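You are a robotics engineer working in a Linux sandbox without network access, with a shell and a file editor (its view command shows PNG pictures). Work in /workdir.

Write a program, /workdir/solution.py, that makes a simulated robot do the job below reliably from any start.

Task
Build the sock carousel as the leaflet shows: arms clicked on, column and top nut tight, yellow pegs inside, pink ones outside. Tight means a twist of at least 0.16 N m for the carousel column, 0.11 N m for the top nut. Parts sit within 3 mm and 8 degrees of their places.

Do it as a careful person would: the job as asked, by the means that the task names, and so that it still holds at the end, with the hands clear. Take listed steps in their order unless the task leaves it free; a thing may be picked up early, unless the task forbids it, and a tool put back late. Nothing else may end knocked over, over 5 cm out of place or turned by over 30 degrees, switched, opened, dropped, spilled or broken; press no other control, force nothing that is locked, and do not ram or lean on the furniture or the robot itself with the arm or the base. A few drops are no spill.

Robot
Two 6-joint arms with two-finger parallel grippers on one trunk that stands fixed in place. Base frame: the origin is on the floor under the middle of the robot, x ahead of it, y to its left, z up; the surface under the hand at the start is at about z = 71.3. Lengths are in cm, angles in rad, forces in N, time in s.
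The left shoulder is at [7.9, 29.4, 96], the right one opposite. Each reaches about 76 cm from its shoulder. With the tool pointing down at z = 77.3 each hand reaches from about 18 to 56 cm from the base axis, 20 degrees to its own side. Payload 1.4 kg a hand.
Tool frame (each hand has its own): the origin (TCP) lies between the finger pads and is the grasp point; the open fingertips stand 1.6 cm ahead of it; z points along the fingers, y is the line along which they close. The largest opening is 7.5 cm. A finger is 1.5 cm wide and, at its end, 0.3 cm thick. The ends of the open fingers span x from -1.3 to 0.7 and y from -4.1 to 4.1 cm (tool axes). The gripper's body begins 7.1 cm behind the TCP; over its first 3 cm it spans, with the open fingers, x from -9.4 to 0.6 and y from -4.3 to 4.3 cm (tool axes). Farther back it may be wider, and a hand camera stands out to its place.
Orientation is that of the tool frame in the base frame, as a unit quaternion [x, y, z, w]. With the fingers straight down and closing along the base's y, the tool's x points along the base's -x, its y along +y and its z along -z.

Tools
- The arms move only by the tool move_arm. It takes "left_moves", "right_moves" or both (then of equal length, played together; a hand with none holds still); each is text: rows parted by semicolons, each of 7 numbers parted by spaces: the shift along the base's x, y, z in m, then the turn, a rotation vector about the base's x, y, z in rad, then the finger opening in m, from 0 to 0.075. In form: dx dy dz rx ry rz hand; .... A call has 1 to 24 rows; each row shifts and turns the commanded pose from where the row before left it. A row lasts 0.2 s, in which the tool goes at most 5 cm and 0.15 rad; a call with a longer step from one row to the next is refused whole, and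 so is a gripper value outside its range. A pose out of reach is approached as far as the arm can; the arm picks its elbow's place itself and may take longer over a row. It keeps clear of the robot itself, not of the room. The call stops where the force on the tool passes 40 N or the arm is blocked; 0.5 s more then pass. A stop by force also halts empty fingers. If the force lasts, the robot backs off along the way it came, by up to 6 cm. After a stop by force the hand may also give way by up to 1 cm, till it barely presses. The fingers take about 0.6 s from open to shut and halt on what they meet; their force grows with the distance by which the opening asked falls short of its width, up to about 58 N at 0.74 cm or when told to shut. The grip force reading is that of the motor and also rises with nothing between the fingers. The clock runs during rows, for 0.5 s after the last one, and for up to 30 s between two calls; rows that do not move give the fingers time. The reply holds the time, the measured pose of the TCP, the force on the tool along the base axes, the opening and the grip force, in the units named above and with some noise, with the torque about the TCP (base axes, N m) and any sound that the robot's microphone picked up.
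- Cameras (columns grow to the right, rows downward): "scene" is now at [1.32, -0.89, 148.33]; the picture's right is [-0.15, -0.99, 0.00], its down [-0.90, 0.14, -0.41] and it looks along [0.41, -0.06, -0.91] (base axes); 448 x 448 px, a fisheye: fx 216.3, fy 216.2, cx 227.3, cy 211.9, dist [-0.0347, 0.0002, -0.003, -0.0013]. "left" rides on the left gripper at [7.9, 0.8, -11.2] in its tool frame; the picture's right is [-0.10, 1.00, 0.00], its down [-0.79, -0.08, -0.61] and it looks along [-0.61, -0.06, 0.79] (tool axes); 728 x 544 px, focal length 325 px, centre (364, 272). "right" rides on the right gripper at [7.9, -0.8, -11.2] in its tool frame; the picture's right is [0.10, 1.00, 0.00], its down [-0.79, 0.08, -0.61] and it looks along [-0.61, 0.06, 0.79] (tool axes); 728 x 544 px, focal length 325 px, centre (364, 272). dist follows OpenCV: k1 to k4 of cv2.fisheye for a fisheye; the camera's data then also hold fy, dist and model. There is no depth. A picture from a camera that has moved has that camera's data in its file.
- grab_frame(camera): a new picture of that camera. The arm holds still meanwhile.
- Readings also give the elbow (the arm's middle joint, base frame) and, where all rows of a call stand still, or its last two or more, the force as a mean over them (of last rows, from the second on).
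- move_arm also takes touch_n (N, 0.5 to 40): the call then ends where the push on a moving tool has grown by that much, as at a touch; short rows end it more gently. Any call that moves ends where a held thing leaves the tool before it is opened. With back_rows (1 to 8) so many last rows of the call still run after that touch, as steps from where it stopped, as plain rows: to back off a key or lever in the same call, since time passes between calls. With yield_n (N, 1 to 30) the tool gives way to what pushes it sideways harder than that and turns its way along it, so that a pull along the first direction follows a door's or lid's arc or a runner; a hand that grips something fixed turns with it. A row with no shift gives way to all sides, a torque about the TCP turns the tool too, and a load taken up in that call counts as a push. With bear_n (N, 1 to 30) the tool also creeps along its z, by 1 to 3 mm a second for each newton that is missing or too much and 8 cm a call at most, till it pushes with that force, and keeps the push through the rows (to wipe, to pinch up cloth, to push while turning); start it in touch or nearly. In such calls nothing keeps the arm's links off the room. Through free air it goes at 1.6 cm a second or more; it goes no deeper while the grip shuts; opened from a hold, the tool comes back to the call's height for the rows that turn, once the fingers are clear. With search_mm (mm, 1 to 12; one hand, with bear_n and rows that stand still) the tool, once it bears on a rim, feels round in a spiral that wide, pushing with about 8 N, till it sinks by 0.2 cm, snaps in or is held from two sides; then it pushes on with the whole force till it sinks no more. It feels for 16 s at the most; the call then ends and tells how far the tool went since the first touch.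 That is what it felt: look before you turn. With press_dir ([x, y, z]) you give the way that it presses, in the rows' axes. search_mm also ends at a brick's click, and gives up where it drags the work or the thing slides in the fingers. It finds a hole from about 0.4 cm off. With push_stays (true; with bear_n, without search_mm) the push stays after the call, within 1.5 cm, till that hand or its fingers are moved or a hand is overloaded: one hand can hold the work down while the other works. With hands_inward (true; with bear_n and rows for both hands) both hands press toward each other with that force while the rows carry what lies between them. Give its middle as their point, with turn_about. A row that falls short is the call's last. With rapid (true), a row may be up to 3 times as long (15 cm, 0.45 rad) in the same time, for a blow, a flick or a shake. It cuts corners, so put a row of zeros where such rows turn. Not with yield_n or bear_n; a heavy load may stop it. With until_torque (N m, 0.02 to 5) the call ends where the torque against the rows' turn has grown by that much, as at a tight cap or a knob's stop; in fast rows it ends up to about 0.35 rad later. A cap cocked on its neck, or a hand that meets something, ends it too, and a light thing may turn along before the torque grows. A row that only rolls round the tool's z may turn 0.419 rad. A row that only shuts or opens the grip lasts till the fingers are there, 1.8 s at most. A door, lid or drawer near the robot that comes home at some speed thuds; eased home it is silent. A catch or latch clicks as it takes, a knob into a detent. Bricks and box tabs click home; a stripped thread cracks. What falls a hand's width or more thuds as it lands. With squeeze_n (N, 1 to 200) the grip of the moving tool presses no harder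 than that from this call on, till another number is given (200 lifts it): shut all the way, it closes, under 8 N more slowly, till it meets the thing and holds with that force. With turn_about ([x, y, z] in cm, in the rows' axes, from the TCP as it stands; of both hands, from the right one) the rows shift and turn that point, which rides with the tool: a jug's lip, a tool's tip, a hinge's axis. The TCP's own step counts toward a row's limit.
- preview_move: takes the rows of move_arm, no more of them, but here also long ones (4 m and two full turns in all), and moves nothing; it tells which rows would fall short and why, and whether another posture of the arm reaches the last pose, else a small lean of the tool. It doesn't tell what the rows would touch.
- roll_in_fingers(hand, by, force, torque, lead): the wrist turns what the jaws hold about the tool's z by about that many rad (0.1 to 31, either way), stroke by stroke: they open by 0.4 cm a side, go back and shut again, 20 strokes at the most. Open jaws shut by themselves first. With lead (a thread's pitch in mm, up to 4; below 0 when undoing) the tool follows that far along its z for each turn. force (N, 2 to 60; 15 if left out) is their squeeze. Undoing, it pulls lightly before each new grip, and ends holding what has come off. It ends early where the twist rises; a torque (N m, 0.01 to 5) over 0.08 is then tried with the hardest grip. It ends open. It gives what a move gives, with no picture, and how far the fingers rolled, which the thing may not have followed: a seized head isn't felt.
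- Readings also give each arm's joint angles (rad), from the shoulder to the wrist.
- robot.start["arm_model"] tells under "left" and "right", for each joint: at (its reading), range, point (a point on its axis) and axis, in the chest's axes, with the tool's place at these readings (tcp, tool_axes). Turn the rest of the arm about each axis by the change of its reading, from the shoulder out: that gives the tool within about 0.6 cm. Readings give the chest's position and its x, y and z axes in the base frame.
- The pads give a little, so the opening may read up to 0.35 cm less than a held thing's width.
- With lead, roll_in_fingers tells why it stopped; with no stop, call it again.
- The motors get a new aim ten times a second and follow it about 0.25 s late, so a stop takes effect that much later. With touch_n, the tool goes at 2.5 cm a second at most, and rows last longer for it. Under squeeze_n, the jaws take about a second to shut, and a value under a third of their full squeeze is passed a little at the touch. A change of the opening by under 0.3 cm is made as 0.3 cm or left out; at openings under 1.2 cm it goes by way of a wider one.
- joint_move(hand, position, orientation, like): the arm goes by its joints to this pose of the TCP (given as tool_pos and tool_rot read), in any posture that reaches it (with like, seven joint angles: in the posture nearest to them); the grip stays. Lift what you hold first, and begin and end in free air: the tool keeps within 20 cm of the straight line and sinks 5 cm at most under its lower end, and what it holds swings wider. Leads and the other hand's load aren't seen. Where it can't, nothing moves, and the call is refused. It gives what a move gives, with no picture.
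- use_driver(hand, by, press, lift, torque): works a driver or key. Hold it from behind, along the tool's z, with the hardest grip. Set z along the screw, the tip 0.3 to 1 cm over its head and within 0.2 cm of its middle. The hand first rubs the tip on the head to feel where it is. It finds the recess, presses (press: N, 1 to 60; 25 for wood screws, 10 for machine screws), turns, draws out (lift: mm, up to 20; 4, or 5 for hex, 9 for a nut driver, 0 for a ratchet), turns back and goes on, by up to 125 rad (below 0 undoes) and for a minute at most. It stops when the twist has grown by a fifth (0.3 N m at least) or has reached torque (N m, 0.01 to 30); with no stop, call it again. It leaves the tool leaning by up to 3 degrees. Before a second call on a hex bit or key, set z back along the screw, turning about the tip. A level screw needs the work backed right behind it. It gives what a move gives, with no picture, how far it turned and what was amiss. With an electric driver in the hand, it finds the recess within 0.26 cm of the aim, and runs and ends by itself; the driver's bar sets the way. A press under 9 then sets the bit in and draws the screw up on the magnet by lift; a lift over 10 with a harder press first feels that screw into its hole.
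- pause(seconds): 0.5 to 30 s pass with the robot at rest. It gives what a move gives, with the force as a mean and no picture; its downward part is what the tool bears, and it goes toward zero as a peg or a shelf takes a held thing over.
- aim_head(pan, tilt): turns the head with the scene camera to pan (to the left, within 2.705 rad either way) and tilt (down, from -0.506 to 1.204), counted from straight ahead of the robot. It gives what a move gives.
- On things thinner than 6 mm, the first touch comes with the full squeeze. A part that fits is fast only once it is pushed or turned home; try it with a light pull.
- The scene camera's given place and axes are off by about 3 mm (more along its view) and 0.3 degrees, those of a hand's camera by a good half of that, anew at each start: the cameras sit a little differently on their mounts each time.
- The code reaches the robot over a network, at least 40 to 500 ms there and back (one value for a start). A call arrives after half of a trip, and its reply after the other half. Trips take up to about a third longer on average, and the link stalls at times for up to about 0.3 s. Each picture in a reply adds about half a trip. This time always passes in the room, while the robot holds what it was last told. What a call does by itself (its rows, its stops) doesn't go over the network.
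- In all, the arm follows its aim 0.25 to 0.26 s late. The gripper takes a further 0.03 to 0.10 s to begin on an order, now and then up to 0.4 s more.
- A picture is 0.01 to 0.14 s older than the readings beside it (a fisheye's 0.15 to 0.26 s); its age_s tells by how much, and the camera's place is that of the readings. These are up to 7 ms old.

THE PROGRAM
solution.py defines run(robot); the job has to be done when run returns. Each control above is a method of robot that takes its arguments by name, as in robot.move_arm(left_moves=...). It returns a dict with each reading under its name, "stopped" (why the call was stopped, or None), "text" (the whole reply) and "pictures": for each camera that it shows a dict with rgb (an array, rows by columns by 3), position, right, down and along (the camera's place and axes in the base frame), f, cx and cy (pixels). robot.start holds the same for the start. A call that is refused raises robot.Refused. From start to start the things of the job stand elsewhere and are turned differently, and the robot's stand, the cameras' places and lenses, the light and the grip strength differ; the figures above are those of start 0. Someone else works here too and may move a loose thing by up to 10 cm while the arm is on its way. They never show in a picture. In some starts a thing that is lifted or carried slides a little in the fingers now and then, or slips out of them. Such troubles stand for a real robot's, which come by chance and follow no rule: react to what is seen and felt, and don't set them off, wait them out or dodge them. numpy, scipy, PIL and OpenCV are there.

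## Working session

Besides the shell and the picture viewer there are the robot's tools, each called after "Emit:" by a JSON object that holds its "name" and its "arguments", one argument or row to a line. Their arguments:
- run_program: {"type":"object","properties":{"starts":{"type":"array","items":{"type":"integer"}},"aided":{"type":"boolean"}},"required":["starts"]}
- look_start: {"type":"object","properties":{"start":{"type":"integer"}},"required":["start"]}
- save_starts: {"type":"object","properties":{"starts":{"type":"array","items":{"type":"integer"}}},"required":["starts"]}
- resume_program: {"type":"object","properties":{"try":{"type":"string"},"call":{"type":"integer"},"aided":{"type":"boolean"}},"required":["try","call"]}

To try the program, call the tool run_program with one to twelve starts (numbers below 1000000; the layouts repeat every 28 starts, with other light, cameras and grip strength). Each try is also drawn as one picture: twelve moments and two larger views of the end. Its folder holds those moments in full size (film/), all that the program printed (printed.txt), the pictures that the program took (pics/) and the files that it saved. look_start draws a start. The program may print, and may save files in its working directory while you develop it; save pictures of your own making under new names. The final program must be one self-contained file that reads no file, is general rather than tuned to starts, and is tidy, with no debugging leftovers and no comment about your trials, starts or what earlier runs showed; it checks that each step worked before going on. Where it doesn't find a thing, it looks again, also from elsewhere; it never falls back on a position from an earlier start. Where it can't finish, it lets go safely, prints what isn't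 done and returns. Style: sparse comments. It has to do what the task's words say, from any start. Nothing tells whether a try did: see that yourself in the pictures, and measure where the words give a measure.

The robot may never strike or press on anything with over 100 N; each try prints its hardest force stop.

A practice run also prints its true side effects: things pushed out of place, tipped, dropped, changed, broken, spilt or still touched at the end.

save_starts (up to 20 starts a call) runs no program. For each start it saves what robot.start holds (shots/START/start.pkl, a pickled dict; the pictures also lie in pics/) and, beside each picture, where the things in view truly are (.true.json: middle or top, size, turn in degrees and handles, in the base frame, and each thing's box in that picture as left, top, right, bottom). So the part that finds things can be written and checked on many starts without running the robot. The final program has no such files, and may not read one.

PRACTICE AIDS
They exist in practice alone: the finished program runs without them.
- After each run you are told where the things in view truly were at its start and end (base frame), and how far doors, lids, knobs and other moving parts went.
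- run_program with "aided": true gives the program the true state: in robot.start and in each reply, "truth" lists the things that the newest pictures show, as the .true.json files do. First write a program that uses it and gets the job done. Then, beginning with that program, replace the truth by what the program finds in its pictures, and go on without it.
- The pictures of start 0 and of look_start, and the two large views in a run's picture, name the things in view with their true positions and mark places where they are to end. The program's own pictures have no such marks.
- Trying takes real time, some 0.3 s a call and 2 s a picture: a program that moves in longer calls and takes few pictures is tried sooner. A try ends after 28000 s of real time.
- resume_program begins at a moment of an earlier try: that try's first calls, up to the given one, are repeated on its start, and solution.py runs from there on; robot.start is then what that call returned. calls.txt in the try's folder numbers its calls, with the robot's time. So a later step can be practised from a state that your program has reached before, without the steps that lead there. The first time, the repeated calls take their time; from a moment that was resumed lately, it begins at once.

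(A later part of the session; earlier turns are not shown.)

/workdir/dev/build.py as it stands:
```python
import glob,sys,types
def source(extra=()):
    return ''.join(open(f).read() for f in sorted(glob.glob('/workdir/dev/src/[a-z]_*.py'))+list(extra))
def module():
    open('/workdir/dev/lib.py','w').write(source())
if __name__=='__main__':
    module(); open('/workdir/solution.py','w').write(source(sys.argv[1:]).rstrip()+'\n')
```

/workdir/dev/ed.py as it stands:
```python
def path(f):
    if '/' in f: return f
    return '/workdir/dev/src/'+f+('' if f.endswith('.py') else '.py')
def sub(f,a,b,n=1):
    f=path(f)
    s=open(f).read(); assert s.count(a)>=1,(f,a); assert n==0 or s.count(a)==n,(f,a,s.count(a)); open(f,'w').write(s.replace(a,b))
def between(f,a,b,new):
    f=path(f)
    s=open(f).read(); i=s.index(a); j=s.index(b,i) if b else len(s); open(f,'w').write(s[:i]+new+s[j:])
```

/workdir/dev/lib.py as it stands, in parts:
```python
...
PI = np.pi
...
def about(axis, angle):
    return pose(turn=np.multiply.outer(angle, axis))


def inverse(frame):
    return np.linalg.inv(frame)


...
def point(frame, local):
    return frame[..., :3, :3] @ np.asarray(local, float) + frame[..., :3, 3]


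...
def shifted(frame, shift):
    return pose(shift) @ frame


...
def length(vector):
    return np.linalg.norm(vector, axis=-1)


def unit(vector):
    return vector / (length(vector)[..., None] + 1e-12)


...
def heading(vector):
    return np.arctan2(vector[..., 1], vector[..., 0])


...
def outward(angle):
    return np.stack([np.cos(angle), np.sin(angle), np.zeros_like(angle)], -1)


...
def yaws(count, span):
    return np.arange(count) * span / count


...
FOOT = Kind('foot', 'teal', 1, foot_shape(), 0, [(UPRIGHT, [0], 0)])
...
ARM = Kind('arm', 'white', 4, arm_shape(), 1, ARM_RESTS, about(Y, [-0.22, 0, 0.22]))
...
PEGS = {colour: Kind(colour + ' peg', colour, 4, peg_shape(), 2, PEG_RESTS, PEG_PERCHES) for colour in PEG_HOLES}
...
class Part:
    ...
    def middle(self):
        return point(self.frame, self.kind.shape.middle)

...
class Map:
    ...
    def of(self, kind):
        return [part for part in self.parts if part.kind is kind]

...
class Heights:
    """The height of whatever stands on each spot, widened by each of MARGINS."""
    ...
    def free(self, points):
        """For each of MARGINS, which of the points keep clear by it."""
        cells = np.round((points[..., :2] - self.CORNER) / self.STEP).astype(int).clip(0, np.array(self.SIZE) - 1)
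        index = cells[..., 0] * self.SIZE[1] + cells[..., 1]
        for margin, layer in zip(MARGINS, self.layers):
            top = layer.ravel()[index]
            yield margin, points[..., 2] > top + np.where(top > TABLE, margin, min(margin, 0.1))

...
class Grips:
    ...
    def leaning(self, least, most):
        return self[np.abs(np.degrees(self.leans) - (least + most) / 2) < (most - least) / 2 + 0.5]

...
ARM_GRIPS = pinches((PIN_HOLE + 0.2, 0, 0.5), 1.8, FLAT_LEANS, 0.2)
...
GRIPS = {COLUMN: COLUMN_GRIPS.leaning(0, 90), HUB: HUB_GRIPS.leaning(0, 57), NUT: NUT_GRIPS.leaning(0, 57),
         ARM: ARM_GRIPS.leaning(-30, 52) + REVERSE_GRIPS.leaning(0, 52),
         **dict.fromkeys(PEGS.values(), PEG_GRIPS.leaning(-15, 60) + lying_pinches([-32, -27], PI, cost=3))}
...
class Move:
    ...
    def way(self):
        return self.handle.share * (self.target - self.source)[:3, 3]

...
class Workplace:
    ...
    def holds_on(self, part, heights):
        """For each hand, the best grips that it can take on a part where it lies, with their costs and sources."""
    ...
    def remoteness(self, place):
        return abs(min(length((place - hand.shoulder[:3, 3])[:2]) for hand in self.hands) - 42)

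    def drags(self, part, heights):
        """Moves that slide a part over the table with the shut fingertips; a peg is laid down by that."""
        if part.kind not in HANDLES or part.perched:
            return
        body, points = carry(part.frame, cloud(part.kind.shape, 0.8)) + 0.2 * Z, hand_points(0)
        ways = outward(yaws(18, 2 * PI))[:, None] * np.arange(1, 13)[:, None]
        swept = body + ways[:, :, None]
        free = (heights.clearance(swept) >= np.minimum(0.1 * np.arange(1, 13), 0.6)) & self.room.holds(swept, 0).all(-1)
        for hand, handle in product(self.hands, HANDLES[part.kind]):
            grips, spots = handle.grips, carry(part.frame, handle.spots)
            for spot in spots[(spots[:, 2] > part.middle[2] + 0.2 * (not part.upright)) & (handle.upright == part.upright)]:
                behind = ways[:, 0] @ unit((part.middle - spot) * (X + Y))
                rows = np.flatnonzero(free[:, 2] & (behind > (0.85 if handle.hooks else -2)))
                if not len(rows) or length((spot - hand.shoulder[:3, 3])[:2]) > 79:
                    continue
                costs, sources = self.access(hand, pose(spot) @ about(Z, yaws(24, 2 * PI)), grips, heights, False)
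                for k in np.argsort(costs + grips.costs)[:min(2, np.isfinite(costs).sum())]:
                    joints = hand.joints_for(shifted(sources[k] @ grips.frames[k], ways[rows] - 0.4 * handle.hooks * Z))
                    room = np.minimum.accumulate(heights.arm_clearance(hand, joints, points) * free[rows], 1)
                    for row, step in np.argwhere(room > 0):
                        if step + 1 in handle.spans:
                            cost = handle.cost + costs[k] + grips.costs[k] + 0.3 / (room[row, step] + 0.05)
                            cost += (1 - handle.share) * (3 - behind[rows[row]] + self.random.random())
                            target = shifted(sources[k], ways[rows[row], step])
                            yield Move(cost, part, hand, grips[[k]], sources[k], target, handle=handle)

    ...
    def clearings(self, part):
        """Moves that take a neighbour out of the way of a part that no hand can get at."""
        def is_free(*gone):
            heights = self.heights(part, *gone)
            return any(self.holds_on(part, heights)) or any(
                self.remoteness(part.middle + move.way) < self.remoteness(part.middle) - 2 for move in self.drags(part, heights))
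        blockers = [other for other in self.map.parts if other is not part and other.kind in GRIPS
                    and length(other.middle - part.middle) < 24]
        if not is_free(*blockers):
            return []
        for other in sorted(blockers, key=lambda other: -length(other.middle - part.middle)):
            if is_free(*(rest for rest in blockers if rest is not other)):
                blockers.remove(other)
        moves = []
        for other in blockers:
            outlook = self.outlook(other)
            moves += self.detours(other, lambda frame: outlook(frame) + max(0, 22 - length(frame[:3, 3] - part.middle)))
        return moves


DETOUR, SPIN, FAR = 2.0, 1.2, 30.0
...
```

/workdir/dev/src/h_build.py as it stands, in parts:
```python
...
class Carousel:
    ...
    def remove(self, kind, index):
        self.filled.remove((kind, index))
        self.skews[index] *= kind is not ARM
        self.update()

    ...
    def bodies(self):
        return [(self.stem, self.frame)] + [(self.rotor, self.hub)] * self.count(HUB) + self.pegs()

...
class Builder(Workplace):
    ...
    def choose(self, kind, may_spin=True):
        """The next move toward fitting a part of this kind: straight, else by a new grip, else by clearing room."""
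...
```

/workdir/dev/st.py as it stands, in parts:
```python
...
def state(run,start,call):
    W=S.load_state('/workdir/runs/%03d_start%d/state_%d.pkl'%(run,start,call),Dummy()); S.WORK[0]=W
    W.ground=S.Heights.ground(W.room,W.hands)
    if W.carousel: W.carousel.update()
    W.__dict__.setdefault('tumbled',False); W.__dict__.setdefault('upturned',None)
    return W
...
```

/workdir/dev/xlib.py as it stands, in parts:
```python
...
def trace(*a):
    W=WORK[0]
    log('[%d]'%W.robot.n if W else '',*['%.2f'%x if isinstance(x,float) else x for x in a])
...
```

View /workdir/dev/a.png

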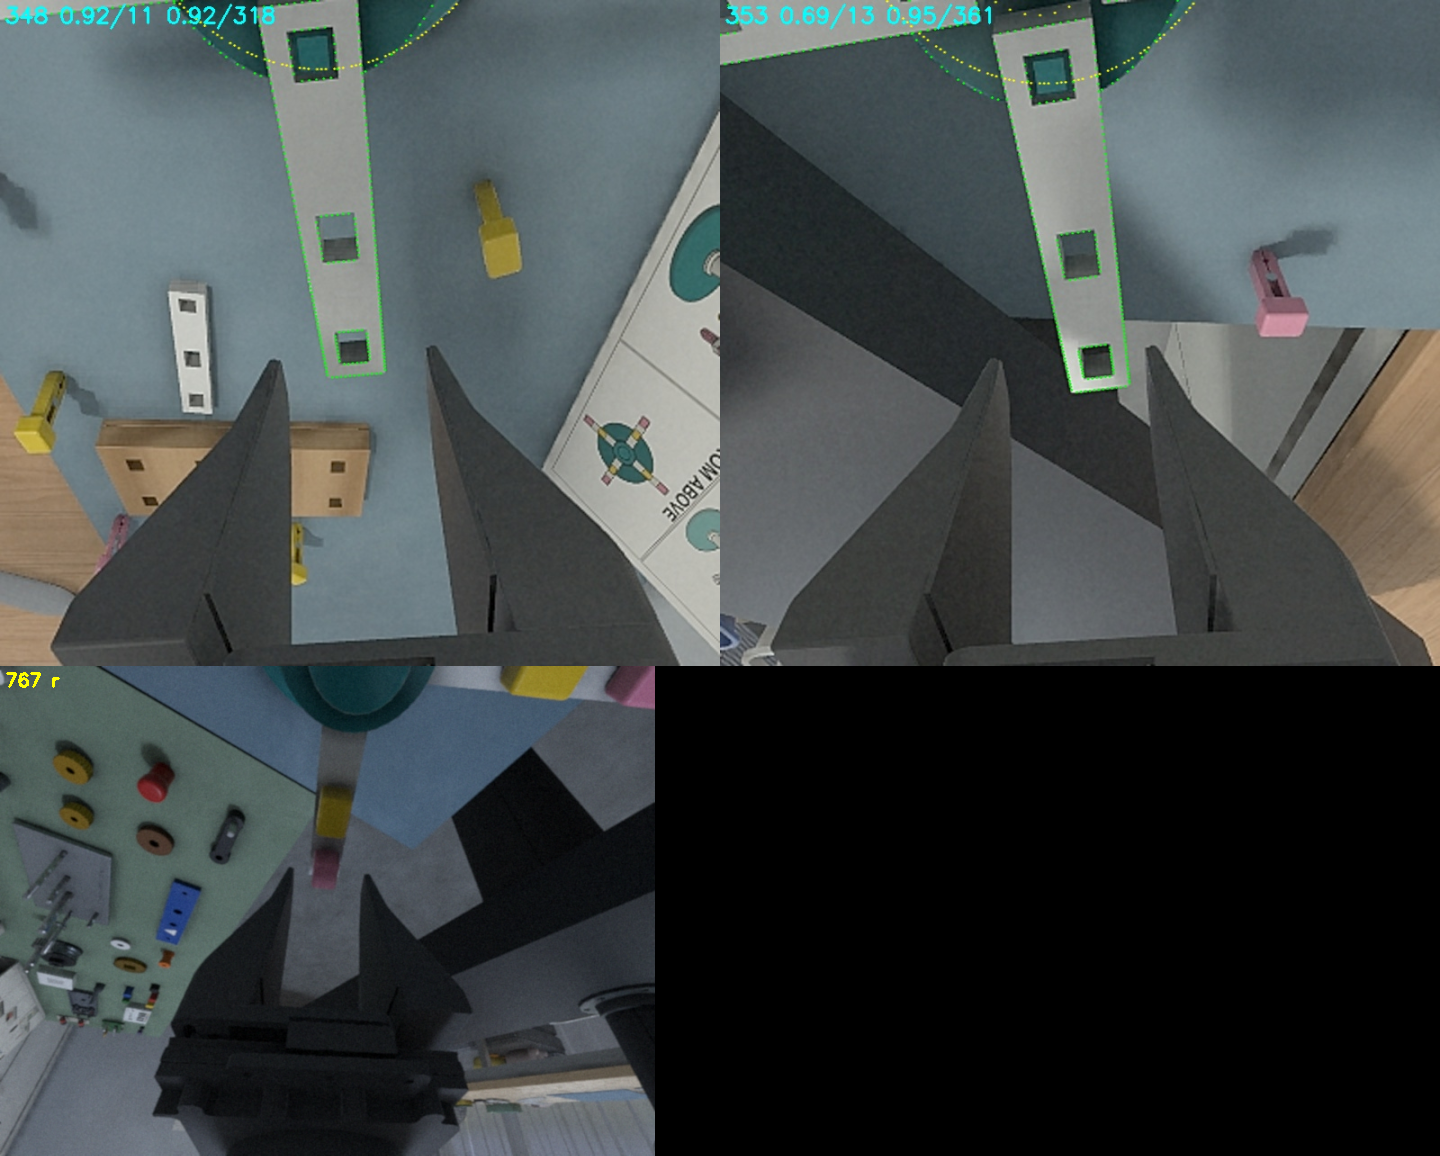

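```bash
cd /workdir && awk -F'[][]' '$2>=286 && $2<=345' runs/066_start76/trace.txt | cut -c1-220 | grep -v "land\|search"; python3 dev/film.py 66.76 "list(range(288,326))" 3 0.8 "0,0,728,500" >/dev/null
```

```text
   [288] met 0.86/55 0.93/391 dz 0.08 spun [ 0.01  0.04 -0.07] [ 0.  -0.  12.5] [(102.0, 0)] 
[288] inspect arm 2 0.02 met 0.98 131.00 colour 0.99 0.78
[288] unseen 0
[288] move arm 61.96 right [0.99] [0.49] [0.] None [72.12 -1.46 74.5 ]
[293] confirm arm 0.99 131.00 1.00 0.65 [ 0.27 -0.1  -0.11  0.    0.    0.  ] [-0.01 -0.    0.01]
[297] drag from [-0.4  -0.18 -0.84 -0.01  0.02 -0.  ] [-9.7 -0.9  3.2] [([72.1, -1.7, 74.5], -66.0, 0, 74.0)]
[298] drag to [-2.83  1.63 -0.81 -0.01  0.   -0.03] [ 8.7  1.1 -2.7] [-3.06  2.57  0.  ]
[300] dragged [([72.1, -1.7, 74.5], -66.0, 0, 74.0)]
[300] TROUBLE the arm does not follow the fingertips 
[302] move arm 71.82 right [0.91] [0.41] [0.] None [72.19 -1.19 74.5 ]
[304] confirm arm 0.96 27.00 0.47 0.30 [ 0.23 -0.77  0.03  0.    0.   -0.02] [-0.05  0.03  0.03]
[308] drag from [-0.03 -0.28 -0.23 -0.    0.01 -0.  ] [-5.7 -2.1  2.6] [([72.1, -1.7, 74.5], -66.0, 0, 74.0)]
[309] drag to [ 1.16 -9.19 -0.9   0.01  0.01  0.02] [ 9.1  3.2 -2.7] [ 1.74 -9.85  0.  ]
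[311] dragged [([74.0, -3.8, 74.5], -53.0, 0, 74.0)]
[311] move arm 66.68 right [0.91] [0.41] [0.] None [74.2  -3.59 74.5 ]
[313] confirm arm 0.99 114.00 0.90 1.00 [ 0.05 -0.1  -0.14  0.    0.   -0.01] [-0.01  0.    0.  ]
[315] drag from [-0.32 -0.04 -0.38 -0.01  0.02  0.  ] [-3.  -0.4  2.2] [([74.0, -3.8, 74.5], -53.0, 0, 74.0)]
[316] drag to [ 1.43 -9.   -0.64  0.01  0.01  0.03] [ 7.8  3.2 -2.6] [ 1.74 -9.85  0.  ]
[318] dragged [([74.2, -4.0, 74.5], -53.0, 0, 74.0)]
[318] TROUBLE the arm does not follow the fingertips 
[318] move arm 67.66 right [0.91] [0.41] [0.] None [74.44 -3.79 74.5 ]
[320] confirm arm 0.97 37.00 0.71 0.59 [-0.05  0.16 -0.08 -0.    0.   -0.  ] [ 0.1  -0.09 -0.08]
[322] drag from [-0.35 -0.24 -0.66 -0.01  0.02 -0.  ] [-8.1 -4.   3. ] [([74.2, -4.0, 74.5], -53.0, 0, 74.0)]
[323] drag to [ 1.21 -8.61 -0.71  0.02  0.01  0.04] [ 5.8  3.8 -2.8] [ 1.74 -9.85  0.  ]
[325] dragged [([74.2, -4.0, 74.5], -53.0, 0, 74.0)]
[325] TROUBLE the arm does not follow the fingertips 
[325] move arm 68.51 right [0.91] [0.41] [0.] None [74.49 -3.79 74.5 ]
[327] confirm arm 0.98 53.00 0.91 0.65 [-0.32  0.5  -0.12 -0.   -0.    0.01] [ 0.15 -0.06 -0.12]
[331] drag from [ 0.07 -0.29  0.02 -0.    0.01 -0.  ] [-2.2 -1.   2.6] [([74.2, -4.0, 74.5], -53.0, 0, 74.0)]
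[332] drag to [ 1.52 -9.83 -0.65  0.    0.01  0.  ] [ 4.8  1.4 -2.2] [ 1.74 -9.85  0.  ]
[334] dragged [([74.2, -4.0, 74.5], -53.0, 0, 74.0)]
[334] TROUBLE the arm does not follow the fingertips 
[334] move arm 69.46 right [0.91] [0.41] [0.] None [74.5  -3.75 74.5 ]
[337] confirm arm 0.99 95.00 0.87 0.31 [ 0.01  0.11 -0.03  0.   -0.   -0.01] [ 0.02  0.02 -0.03]
[341] drag from [-0.27 -0.08 -0.32 -0.    0.01  0.  ] [-7.2 -4.3  2.2] [([74.2, -4.0, 74.5], -53.0, 0, 74.0)]
[342] drag to [ 1.31 -9.02 -0.64  0.01  0.01  0.02] [ 9.6  4.  -2.9] [ 1.74 -9.85  0.  ]
[344] dragged [([74.2, -4.0, 74.5], -53.0, 0, 74.0)]
[344] TROUBLE the arm does not follow the fingertips 
[344] move arm 71.35 right [0.99] [0.49] [0.] None [74.46 -3.82 74.5 ]
```

View /workdir/dev/a.png

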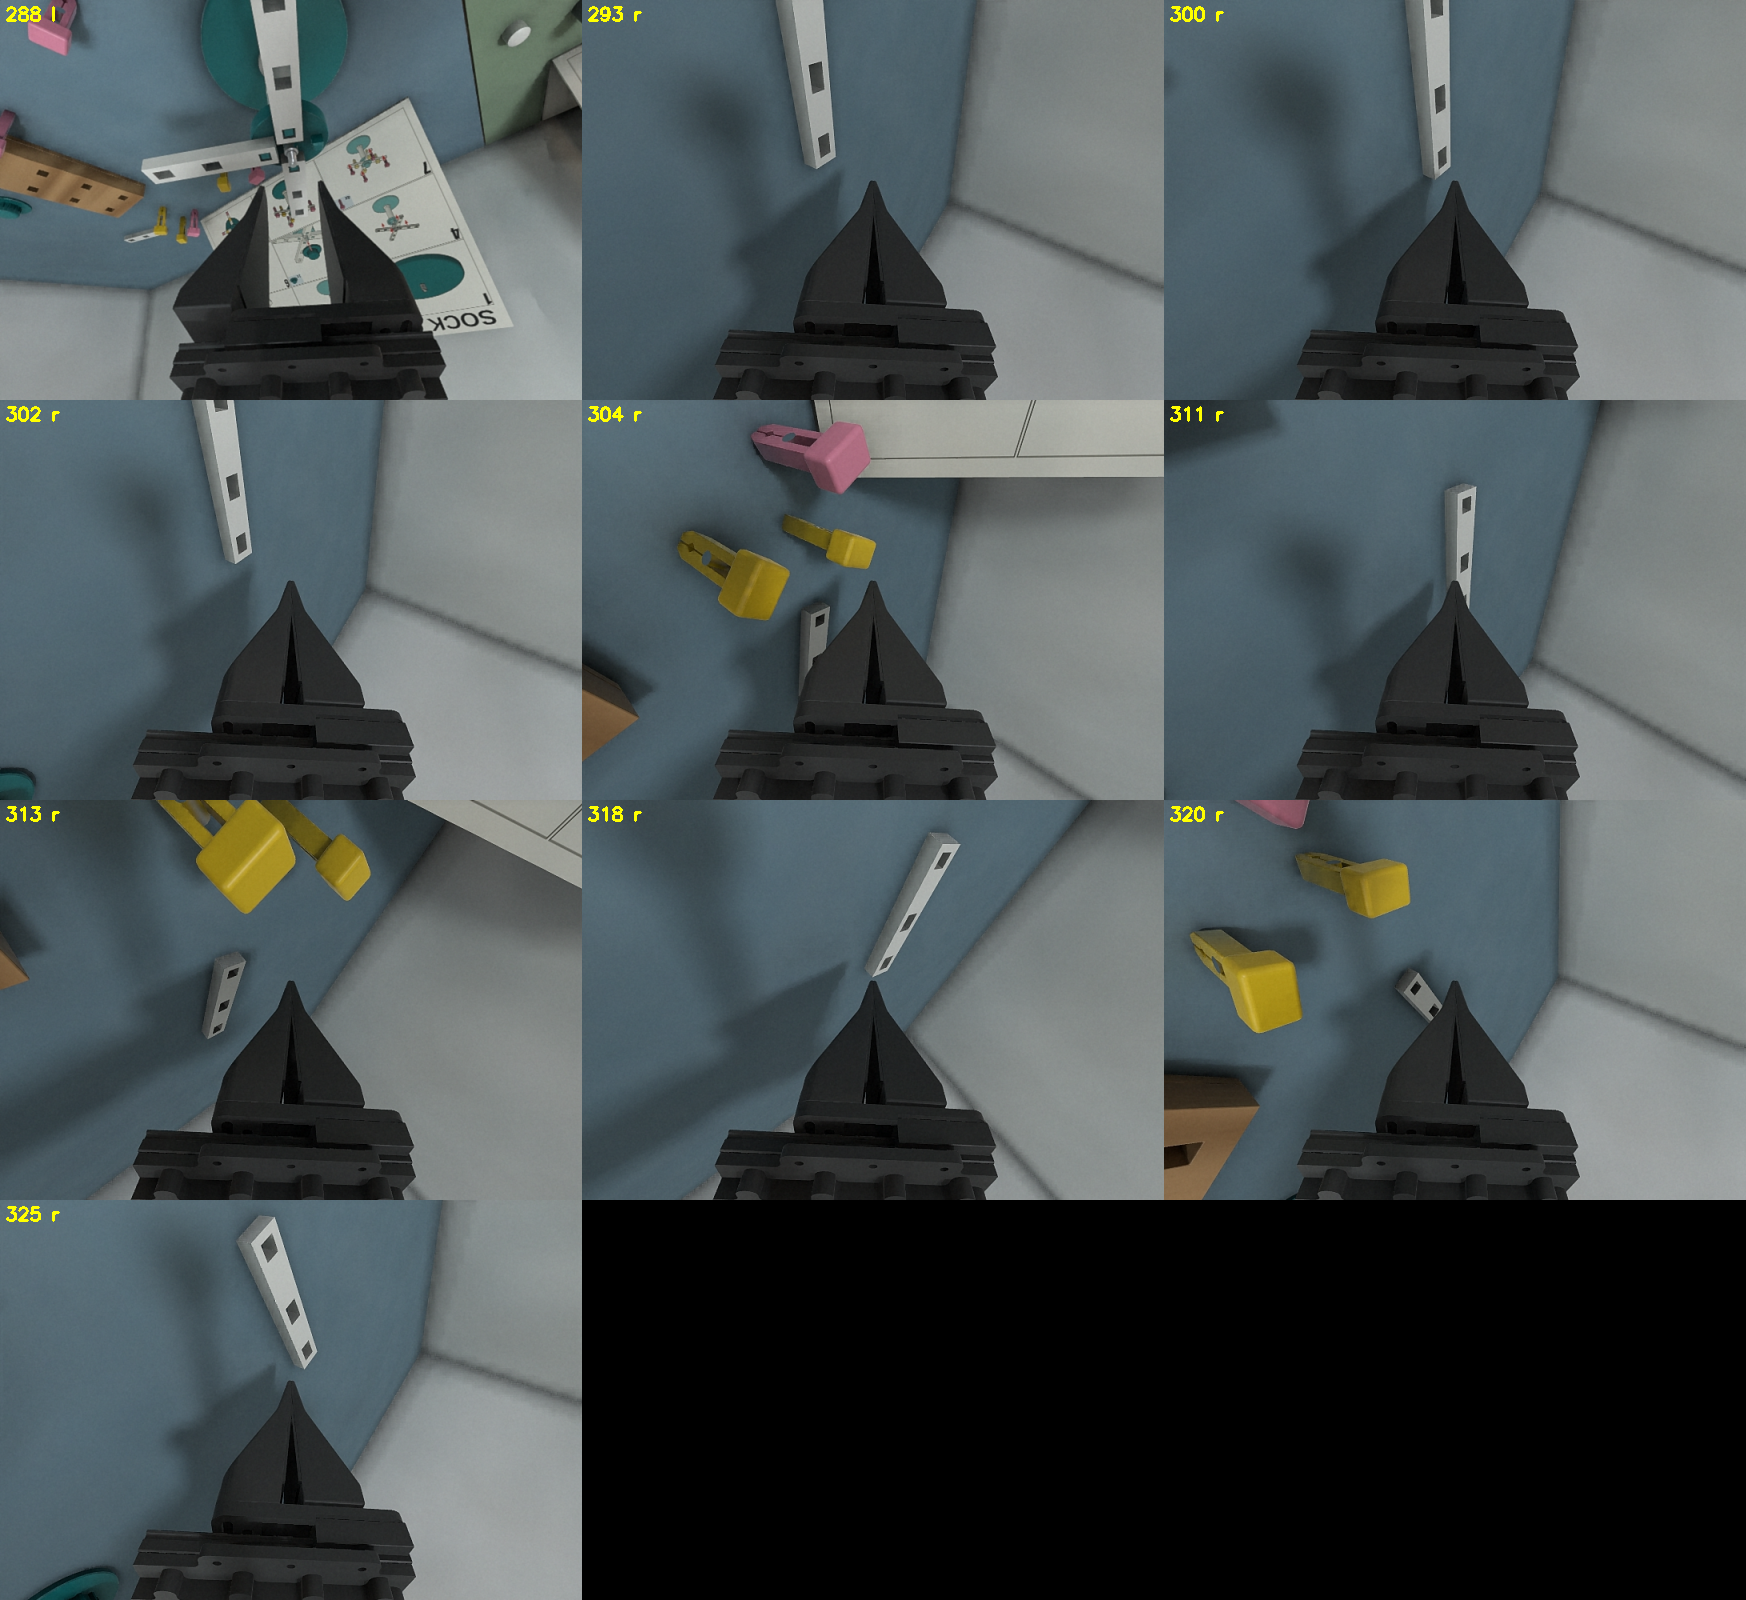

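```bash
cd /workdir && cat > /tmp/e.py <<'E'
from ed import *
sub('g_job',"ways = outward(yaws(18, 2 * PI))[:, None] * np.arange(1, 13)[:, None]","ways = outward(yaws(16, 2 * PI) + heading(part.frame[:3, 0]))[:, None] * np.arange(1, 13)[:, None]")
sub('g_job',"""                behind = ways[:, 0] @ unit((part.middle - spot) * (X + Y))
                rows = np.flatnonzero(free[:, 2] & (behind > (0.85 if handle.hooks else -2)))
""","""                inward = (part.middle - spot) * (X + Y)
                behind, beside = ways[:, 0] @ unit(inward), length(np.cross(ways[:, 0], inward))
                rows = np.flatnonzero(free[:, 2] & ((behind > 0) & (beside < 1) | (not handle.hooks)))
""")
between('g_job',"        def is_free(*gone):","        moves = []\n        for other in blockers:",'''        def effort(*gone):
            heights = self.heights(part, *gone)
            gains = ((move, self.remoteness(part.middle) - self.remoteness(part.middle + move.way)) for move in self.drags(part, heights))
            return min([costs[0] for _, _, costs, _ in self.holds_on(part, heights)]
                       or [FAR + move.cost - gain for move, gain in gains if gain > 1] or [np.inf])
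        blockers = [other for other in self.map.parts if other is not part and other.kind in GRIPS
                    and length(other.middle - part.middle) < 24]
        least = effort(*blockers)
        trace('clearings', least, effort())
        if effort() <= least + 3:
            return []
        for other in sorted(blockers, key=lambda other: -length(other.middle - part.middle)):
            if effort(*(rest for rest in blockers if rest is not other)) <= least + 3:
                blockers.remove(other)
''')
sub('e_space',"ARM: ARM_GRIPS.leaning(-30, 52)","ARM: ARM_GRIPS.leaning(-15, 52)")
E
dev/py /tmp/e.py; cat dev/st.py; cat > /tmp/t.py <<'E'
from st import *
import time
W=state(66,76,288)
for p in W.map.parts: print(p.kind.name,p.middle.round(1),[round(length((p.middle-h.shoulder[:3,3])[:2]),1) for h in W.hands])
part=W.map.of(ARM)[0]
for m in sorted(W.drags(part,W.heights(part)),key=lambda m:m.cost): print('  ',round(m.cost,1),m.hand.name,m.grip.leans,point(inverse(part.frame),m.source[:3,3]).round(1),m.way.round(1),round(W.remoteness(part.middle)-W.remoteness(part.middle+m.way),1))
t=time.time()
m=W.choose(ARM); print(m.part.kind.name,m.part.middle,m.cost,m.hand.name,m.grip.leans,m.grip.widths,m.target[:3,3],time.time()-t)
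E
dev/py /tmp/t.py
```

```text
import sys; sys.path.insert(0,'/workdir/dev')
import build,types
S=types.ModuleType('S'); sys.modules['S']=S
exec(compile(build.source(['/workdir/dev/devrun.py','/workdir/dev/xlib.py']),'S','exec'),S.__dict__)
S.QUIET=False
class Dummy:
    n=0; truth=None
    class Refused(Exception): pass
def state(run,start,call):
    W=S.load_state('/workdir/runs/%03d_start%d/state_%d.pkl'%(run,start,call),Dummy()); S.WORK[0]=W
    W.ground=S.Heights.ground(W.room,W.hands)
    if W.carousel: W.carousel.update()
    W.__dict__.setdefault('tumbled',False); W.__dict__.setdefault('upturned',None)
    return W
globals().update({k:v for k,v in S.__dict__.items() if not k.startswith('__')})
yellow peg [39.7 -9.2 76.6] [np.float64(51.6), np.float64(39.6)]
pink peg [29.7  8.  76.6] [np.float64(32.3), np.float64(44.8)]
yellow peg [65.9  7.6 76.6] [np.float64(64.0), np.float64(70.7)]
yellow peg [48.2 17.4 76.7] [np.float64(44.1), np.float64(63.5)]
yellow peg [61.7  5.1 76.6] [np.float64(61.0), np.float64(65.8)]
pink peg [63.2 10.2 76.6] [np.float64(60.5), np.float64(69.9)]
pink peg [40.5 -3.7 76.6] [np.float64(48.2), np.float64(43.4)]
pink peg [46.7 21.8 76.6] [np.float64(41.5), np.float64(65.9)]
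arm [72.1 -1.5 74.5] [np.float64(73.2), np.float64(72.0)]
peg block [51.1 -4.8 75.2] [np.float64(57.0), np.float64(51.7)]
nut [ 58.7 -17.   75. ] [np.float64(70.6), np.float64(54.2)]
   4.7 right [0.99] [6.4 0.  0.5] [-1.6  3.7  0. ] 1.8
   6.3 right [0.91] [-6.4  0.   0.5] [ 1.6 -3.7  0. ] -0.1
   6.3 right [0.91] [-6.4  0.   0.5] [ 2.8 -6.4  0. ] -0.4
   6.3 right [0.91] [-6.4  0.   0.5] [ 4.  -9.2  0. ] -0.7
[0] clearings 32.52 32.97
arm [72.12 -1.46 74.5 ] 62.98501270494633 right [0.99] [0.] [73.08 -3.66 74.55] 1.1228828430175781
```

```bash
cd /workdir && cat > /tmp/t.py <<'E'
from st import *
import time
W=state(66,76,288)
for k in range(8):
    t=time.time()
    m=W.choose(ARM); print(m.part.kind.name,m.part.middle.round(1),round(m.cost,1),m.hand.name,m.grip.leans,m.grip.widths,point(inverse(m.part.frame),m.source[:3,3]).round(1),m.target[:3,3].round(1),round(time.time()-t,1))
    if m.index is not None: break
    m.part.frame=shifted(m.part.frame,m.way) if m.handle else m.target
E
dev/py /tmp/t.py; awk -F'[][]' '$2>=458 && $2<=480' runs/066_start60/trace.txt | cut -c1-220 | grep -v "land\|search"; awk -F'[][]' '$2>=575 && $2<=620' runs/066_start60/trace.txt | cut -c1-220 | grep -v "land"; python3 dev/film.py 66.60 "list(range(462,476))+list(range(580,596))" 3 0.8 "0,0,728,500" >/dev/null
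```

```text
[0] clearings 32.52 32.97
arm [72.1 -1.5 74.5] 63.0 right [0.99] [0.] [6.4 0.  0.5] [73.1 -3.7 74.5] 1.1
[0] clearings 32.36 inf
yellow peg [61.7  5.1 76.6] 7.4 left [0.7] [1.98] [ 0. -0.  0.] [36. -4. 74.] 2.7
[0] clearings 32.36 39.35
yellow peg [65.9  7.6 76.6] 10.0 left [0.87] [1.38] [0. 0. 0.] [42.  4. 74.] 2.1
[0] clearings 32.36 33.63
arm [70.5  2.2 74.5] 61.9 left [0.91] [0.] [-0. -0.  1.] [64.5  2.1 75. ] 1.2
arm [64.5  2.1 74.5] 14.6 right [0.8] [0.] [3.7 0.  1. ] [66.1 -7.3 75. ] 0.8
arm [64.6 -3.9 74.5] 7.5 left [0.91] [1.8] [0. 0. 0.] [36.8 28.  85.9] 0.6
[460] move yellow peg 1.26 left [0.17] [0.04] [1.38] 1 [25.44  0.   76.65]
[462] confirm yellow peg 0.84 48.46 1.00 1.00 [ 0.03  0.03  0.03  0.    0.   -0.03] [ 0. -0. -0.]
[464] confirm yellow peg 0.93 53.96 0.99 1.00 [-0.07 -0.02 -0.05  0.   -0.    0.02] [ 0.01 -0.03 -0.05]
[465] pick miss [ 0.   -0.1   0.06 -0.   -0.    0.  ]
[468] TROUBLE the left arm was stopped: stopped in row 5 (left hand): the held thing left the tool; the commanded pose is now the measured one 
[476] move yellow peg 1.57 left [0.35] [0.1] [1.38] 1 [42.87 -7.44 76.65]
[575] dip 0.62 [-2.3 -5.7  1.3] [([30.0, 22.9, 88.9], -100.0, 1, 86.3)]
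[576]    arm 0.99 68.00 [-0.02 -0.06  0.01 -0.01  0.01 -0.  ]
   [576] met 0.83/62 0.98/283 0.99/68 dz -0.00 spun [ 0.    0.08 -0.03] [ -0.4  -0.3 -99.8] [(80.0, 1)]  ERR yellow lean 40 along -0.18 prior -0.22 lat 0.05
[576] sunk 0.49 [-0.   -0.04  0.03] [-0.   -0.16 -0.49]
[577] press 6 1.79 [-0.1 -0.6  6.3] [([30.0, 22.9, 87.4], -101.0, 1, 84.7)] [([28.9, 17.0, 82.1], 60.0, 0, 76.2)]
[578] press 6 0.14 [-0.4  0.1  6.5] [([30.0, 22.8, 85.7], -101.0, 2, 83.1)] [([28.9, 17.0, 82.1], 60.0, 0, 76.2)]
[579] press 6 -0.23 [-0.2 -0.5 14.6] [([30.0, 22.9, 85.5], -101.0, 1, 82.8)] [([28.9, 17.0, 82.1], 60.0, 0, 76.2)]
[580] press 6 -0.42 [-0.5 -0.2 13.8] [([30.0, 22.9, 85.5], -101.0, 1, 82.8)] [([28.9, 17.0, 82.1], 60.0, 0, 76.2)]
[581] seated [-1.  -0.7  2. ] [([30.1, 22.9, 85.5], -101.0, 1, 82.8)]
   [585] met 0.98/41 0.92/221 dz 0.05 spun [ 0.01  0.08 -0.05] [   0.3   -0.  -100.4] [(80.0, 0)] 
[585]    arm 0.97 75.00 [-0.01 -0.04  0.03  0.    0.01 -0.  ]
[585] inspect yellow peg 2 -0.01 met 0.97 34.91 colour 0.99 0.38
[585] unseen 0
[585] TROUBLE no hand can take hold of the yellow peg 
[592] search yellow peg 1 1
[592] TROUBLE no hand can take hold of the yellow peg 
[599] search yellow peg 0 1
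[604] search yellow peg 1 1
[604] TROUBLE no hand can take hold of the yellow peg 
[609] search yellow peg 1 1
[609] TROUBLE no hand can take hold of the yellow peg 
[614] search yellow peg 1 1
[614] TROUBLE no hand can take hold of the yellow peg 
[619] search yellow peg 1 1
[619] TROUBLE no hand can take hold of the yellow peg 
```

View /workdir/dev/a.png

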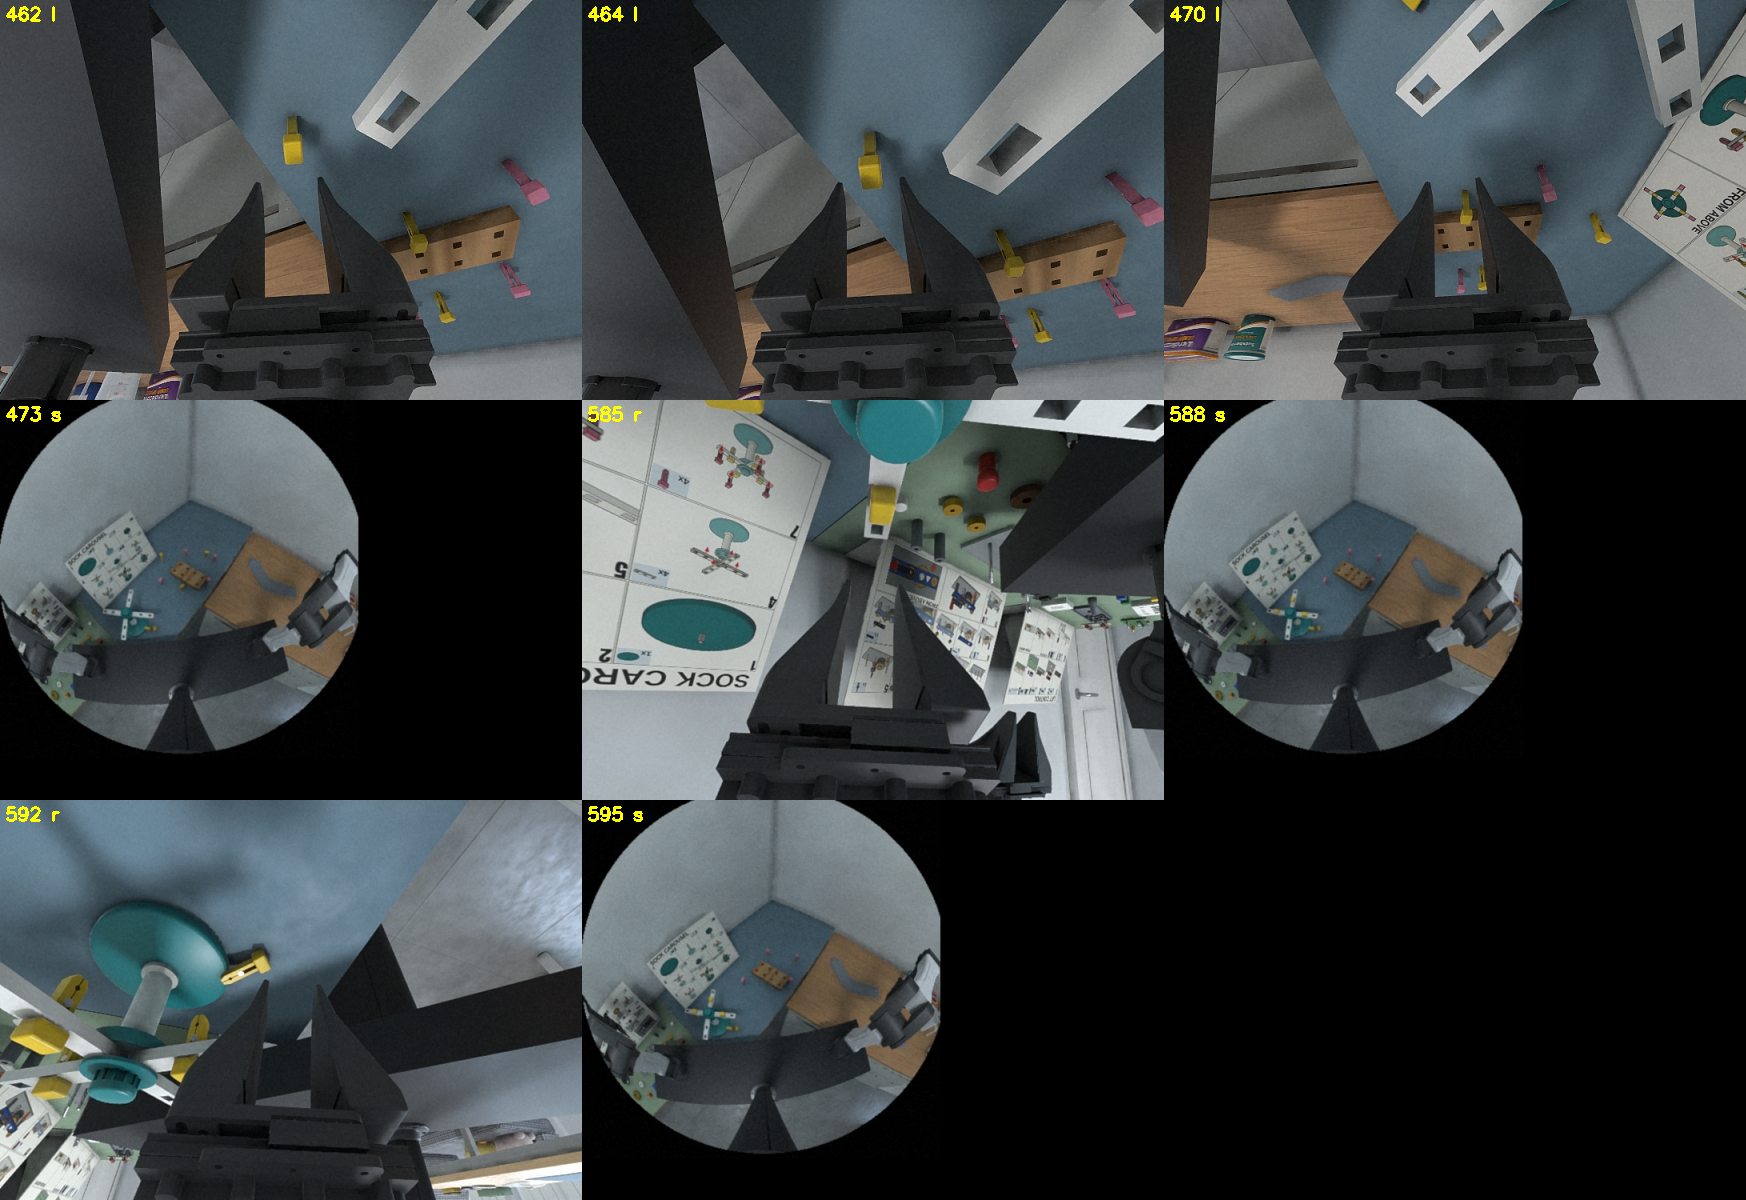

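```bash
cd /workdir && ls runs/066_start60/state*; grep -n "class Part" -A45 dev/src/d_arm.py; cat > /tmp/t.py <<'E'
from st import *
import time
W=state(66,60,585)
part=W.map.of(PEGS['yellow'])[0]
print(part.frame.round(2),part.perched,W.carousel.frame[:3,3],np.degrees(heading(W.carousel.spun[:3,0])))
def report(tag,heights):
    print(tag,[(h.name,np.degrees(g.leans[:3]).round(),g.widths[:3],c[:3].round(1)) for h,g,c,s in W.holds_on(part,heights)])
report('as is',W.heights(part))
report('stem only',Heights(W.ground,W.carousel.bodies()[:1]))
report('foot only',Heights(W.ground,[(FOOT.shape,W.carousel.frame)]))
report('none',Heights(W.ground))
sp=W.carousel.spun
for a in range(0,90,15):
    W.carousel.spun=about(Z,np.radians(a))@sp; report(a,W.heights(part))
E
dev/py /tmp/t.py
```

```text
runs/066_start60/state_160.pkl
runs/066_start60/state_194.pkl
runs/066_start60/state_221.pkl
runs/066_start60/state_252.pkl
runs/066_start60/state_290.pkl
runs/066_start60/state_302.pkl
runs/066_start60/state_351.pkl
runs/066_start60/state_383.pkl
runs/066_start60/state_42.pkl
runs/066_start60/state_460.pkl
runs/066_start60/state_511.pkl
runs/066_start60/state_548.pkl
runs/066_start60/state_585.pkl
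runs/066_start60/state_63.pkl
runs/066_start60/state_93.pkl
115:class Part:
116-    """votes: the evidence that a lying column points the way its frame has it."""
117-    kind: Kind
118-    frame: np.ndarray
119-    merit: float = 0.0
120-    seen_at: int = 0
121-    looks: int = 0
122-    rest: np.ndarray = None
123-    votes: float = 1.0
124-    perched: bool = False
125-
126-    @property
127-    def middle(self):
128-        return point(self.frame, self.kind.shape.middle)
129-
130-    @property
131-    def upright(self):
132-        return self.frame[2, 2] > 0.97
133-
134-    def overlaps(self, other):
135-        if self.kind.colour != other.kind.colour and (BLOCK in (self.kind, other.kind) or self.perched or other.perched):
136-            return False
137-        outlines = [cv2.convexHull(np.float32(carry(p.frame, p.kind.shape.corners)[:, :2])) for p in (self, other)]
138-        return cv2.intersectConvexConvex(*outlines)[0] > 0.3 * min(map(cv2.contourArea, outlines))
139-
140-
141-@dataclass
142-class View:
143-    """What one picture told: (part, its pose seen from the camera, the information on that) for each part."""
144-    arm: Linkage
145-    joints: np.ndarray
146-    gears: np.ndarray
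147-    camera: np.ndarray
148-    notes: list = field(default_factory=list)
149-
150-
151-def measurement(picture, sighting, part):
152-    axes, result = both(picture.camera[:3, :3]), sighting.fit
153-    spread = np.linalg.inv(result.information + stiffness([3, 3, 3, 0.6, 0.6, 0.6]))
154-    frame = part.kind.like(nudge(result.frame, spread @ result.pull), part.frame)
155-    floor = np.diag(np.square([0.02, 0.02, 0.004 * picture.depth(part.middle), 0.01, 0.01, 0.01]))
156-    return part, inverse(picture.camera) @ frame, np.linalg.inv(axes.T @ spread @ axes + floor)
157-
158-
159-class Map:
160-    """The loose things on the table. Seeing them from many postures also reveals the arms' errors."""
[[ 1.    0.   -0.04 24.98]
 [-0.04  0.07 -1.   12.19]
 [-0.    1.    0.07 74.39]
 [ 0.    0.    0.    1.  ]] False [28.65 17.09 74.  ] -100.36982070342661
as is []
stem only [('left', array([  0., -27., -32.]), array([1.98, 1.98, 1.98]), array([1.7, 2. , 2.2])), ('right', array([25., 42., 47.]), array([1.98, 1.98, 1.98]), array([0.7, 5.7, 5.9]))]
foot only [('left', array([ 0., 25.]), array([1.98, 1.98]), array([0.3, 0.5])), ('right', array([25.,  0., 42.]), array([1.98, 1.98, 1.98]), array([0.5, 1. , 5.7]))]
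none [('left', array([ 0., 25., 47.]), array([1.98, 1.98, 1.98]), array([0.3, 0.4, 0.9])), ('right', array([ 0., 25., 42.]), array([1.98, 1.98, 1.98]), array([0.3, 0.3, 5.7]))]
0 []
15 []
30 [('left', array([-27., -32.]), array([1.98, 1.98]), array([2. , 2.2])), ('right', array([-32.,  47., -27.]), array([1.98, 1.98, 1.98]), array([5.9, 6.3, 6.4]))]
45 [('left', array([-27., -32.,   0.]), array([1.98, 1.98, 1.98]), array([2. , 2.2, 5.9])), ('right', array([-32., -27.,  47.]), array([1.98, 1.98, 1.98]), array([5.3, 5.8, 6.3]))]
60 [('left', array([-27., -32.,   0.]), array([1.98, 1.98, 1.98]), array([2.5, 2.8, 4.7])), ('right', array([-32., -27.,  52.]), array([1.98, 1.98, 1.98]), array([5.5, 6. , 7.7]))]
75 []
```

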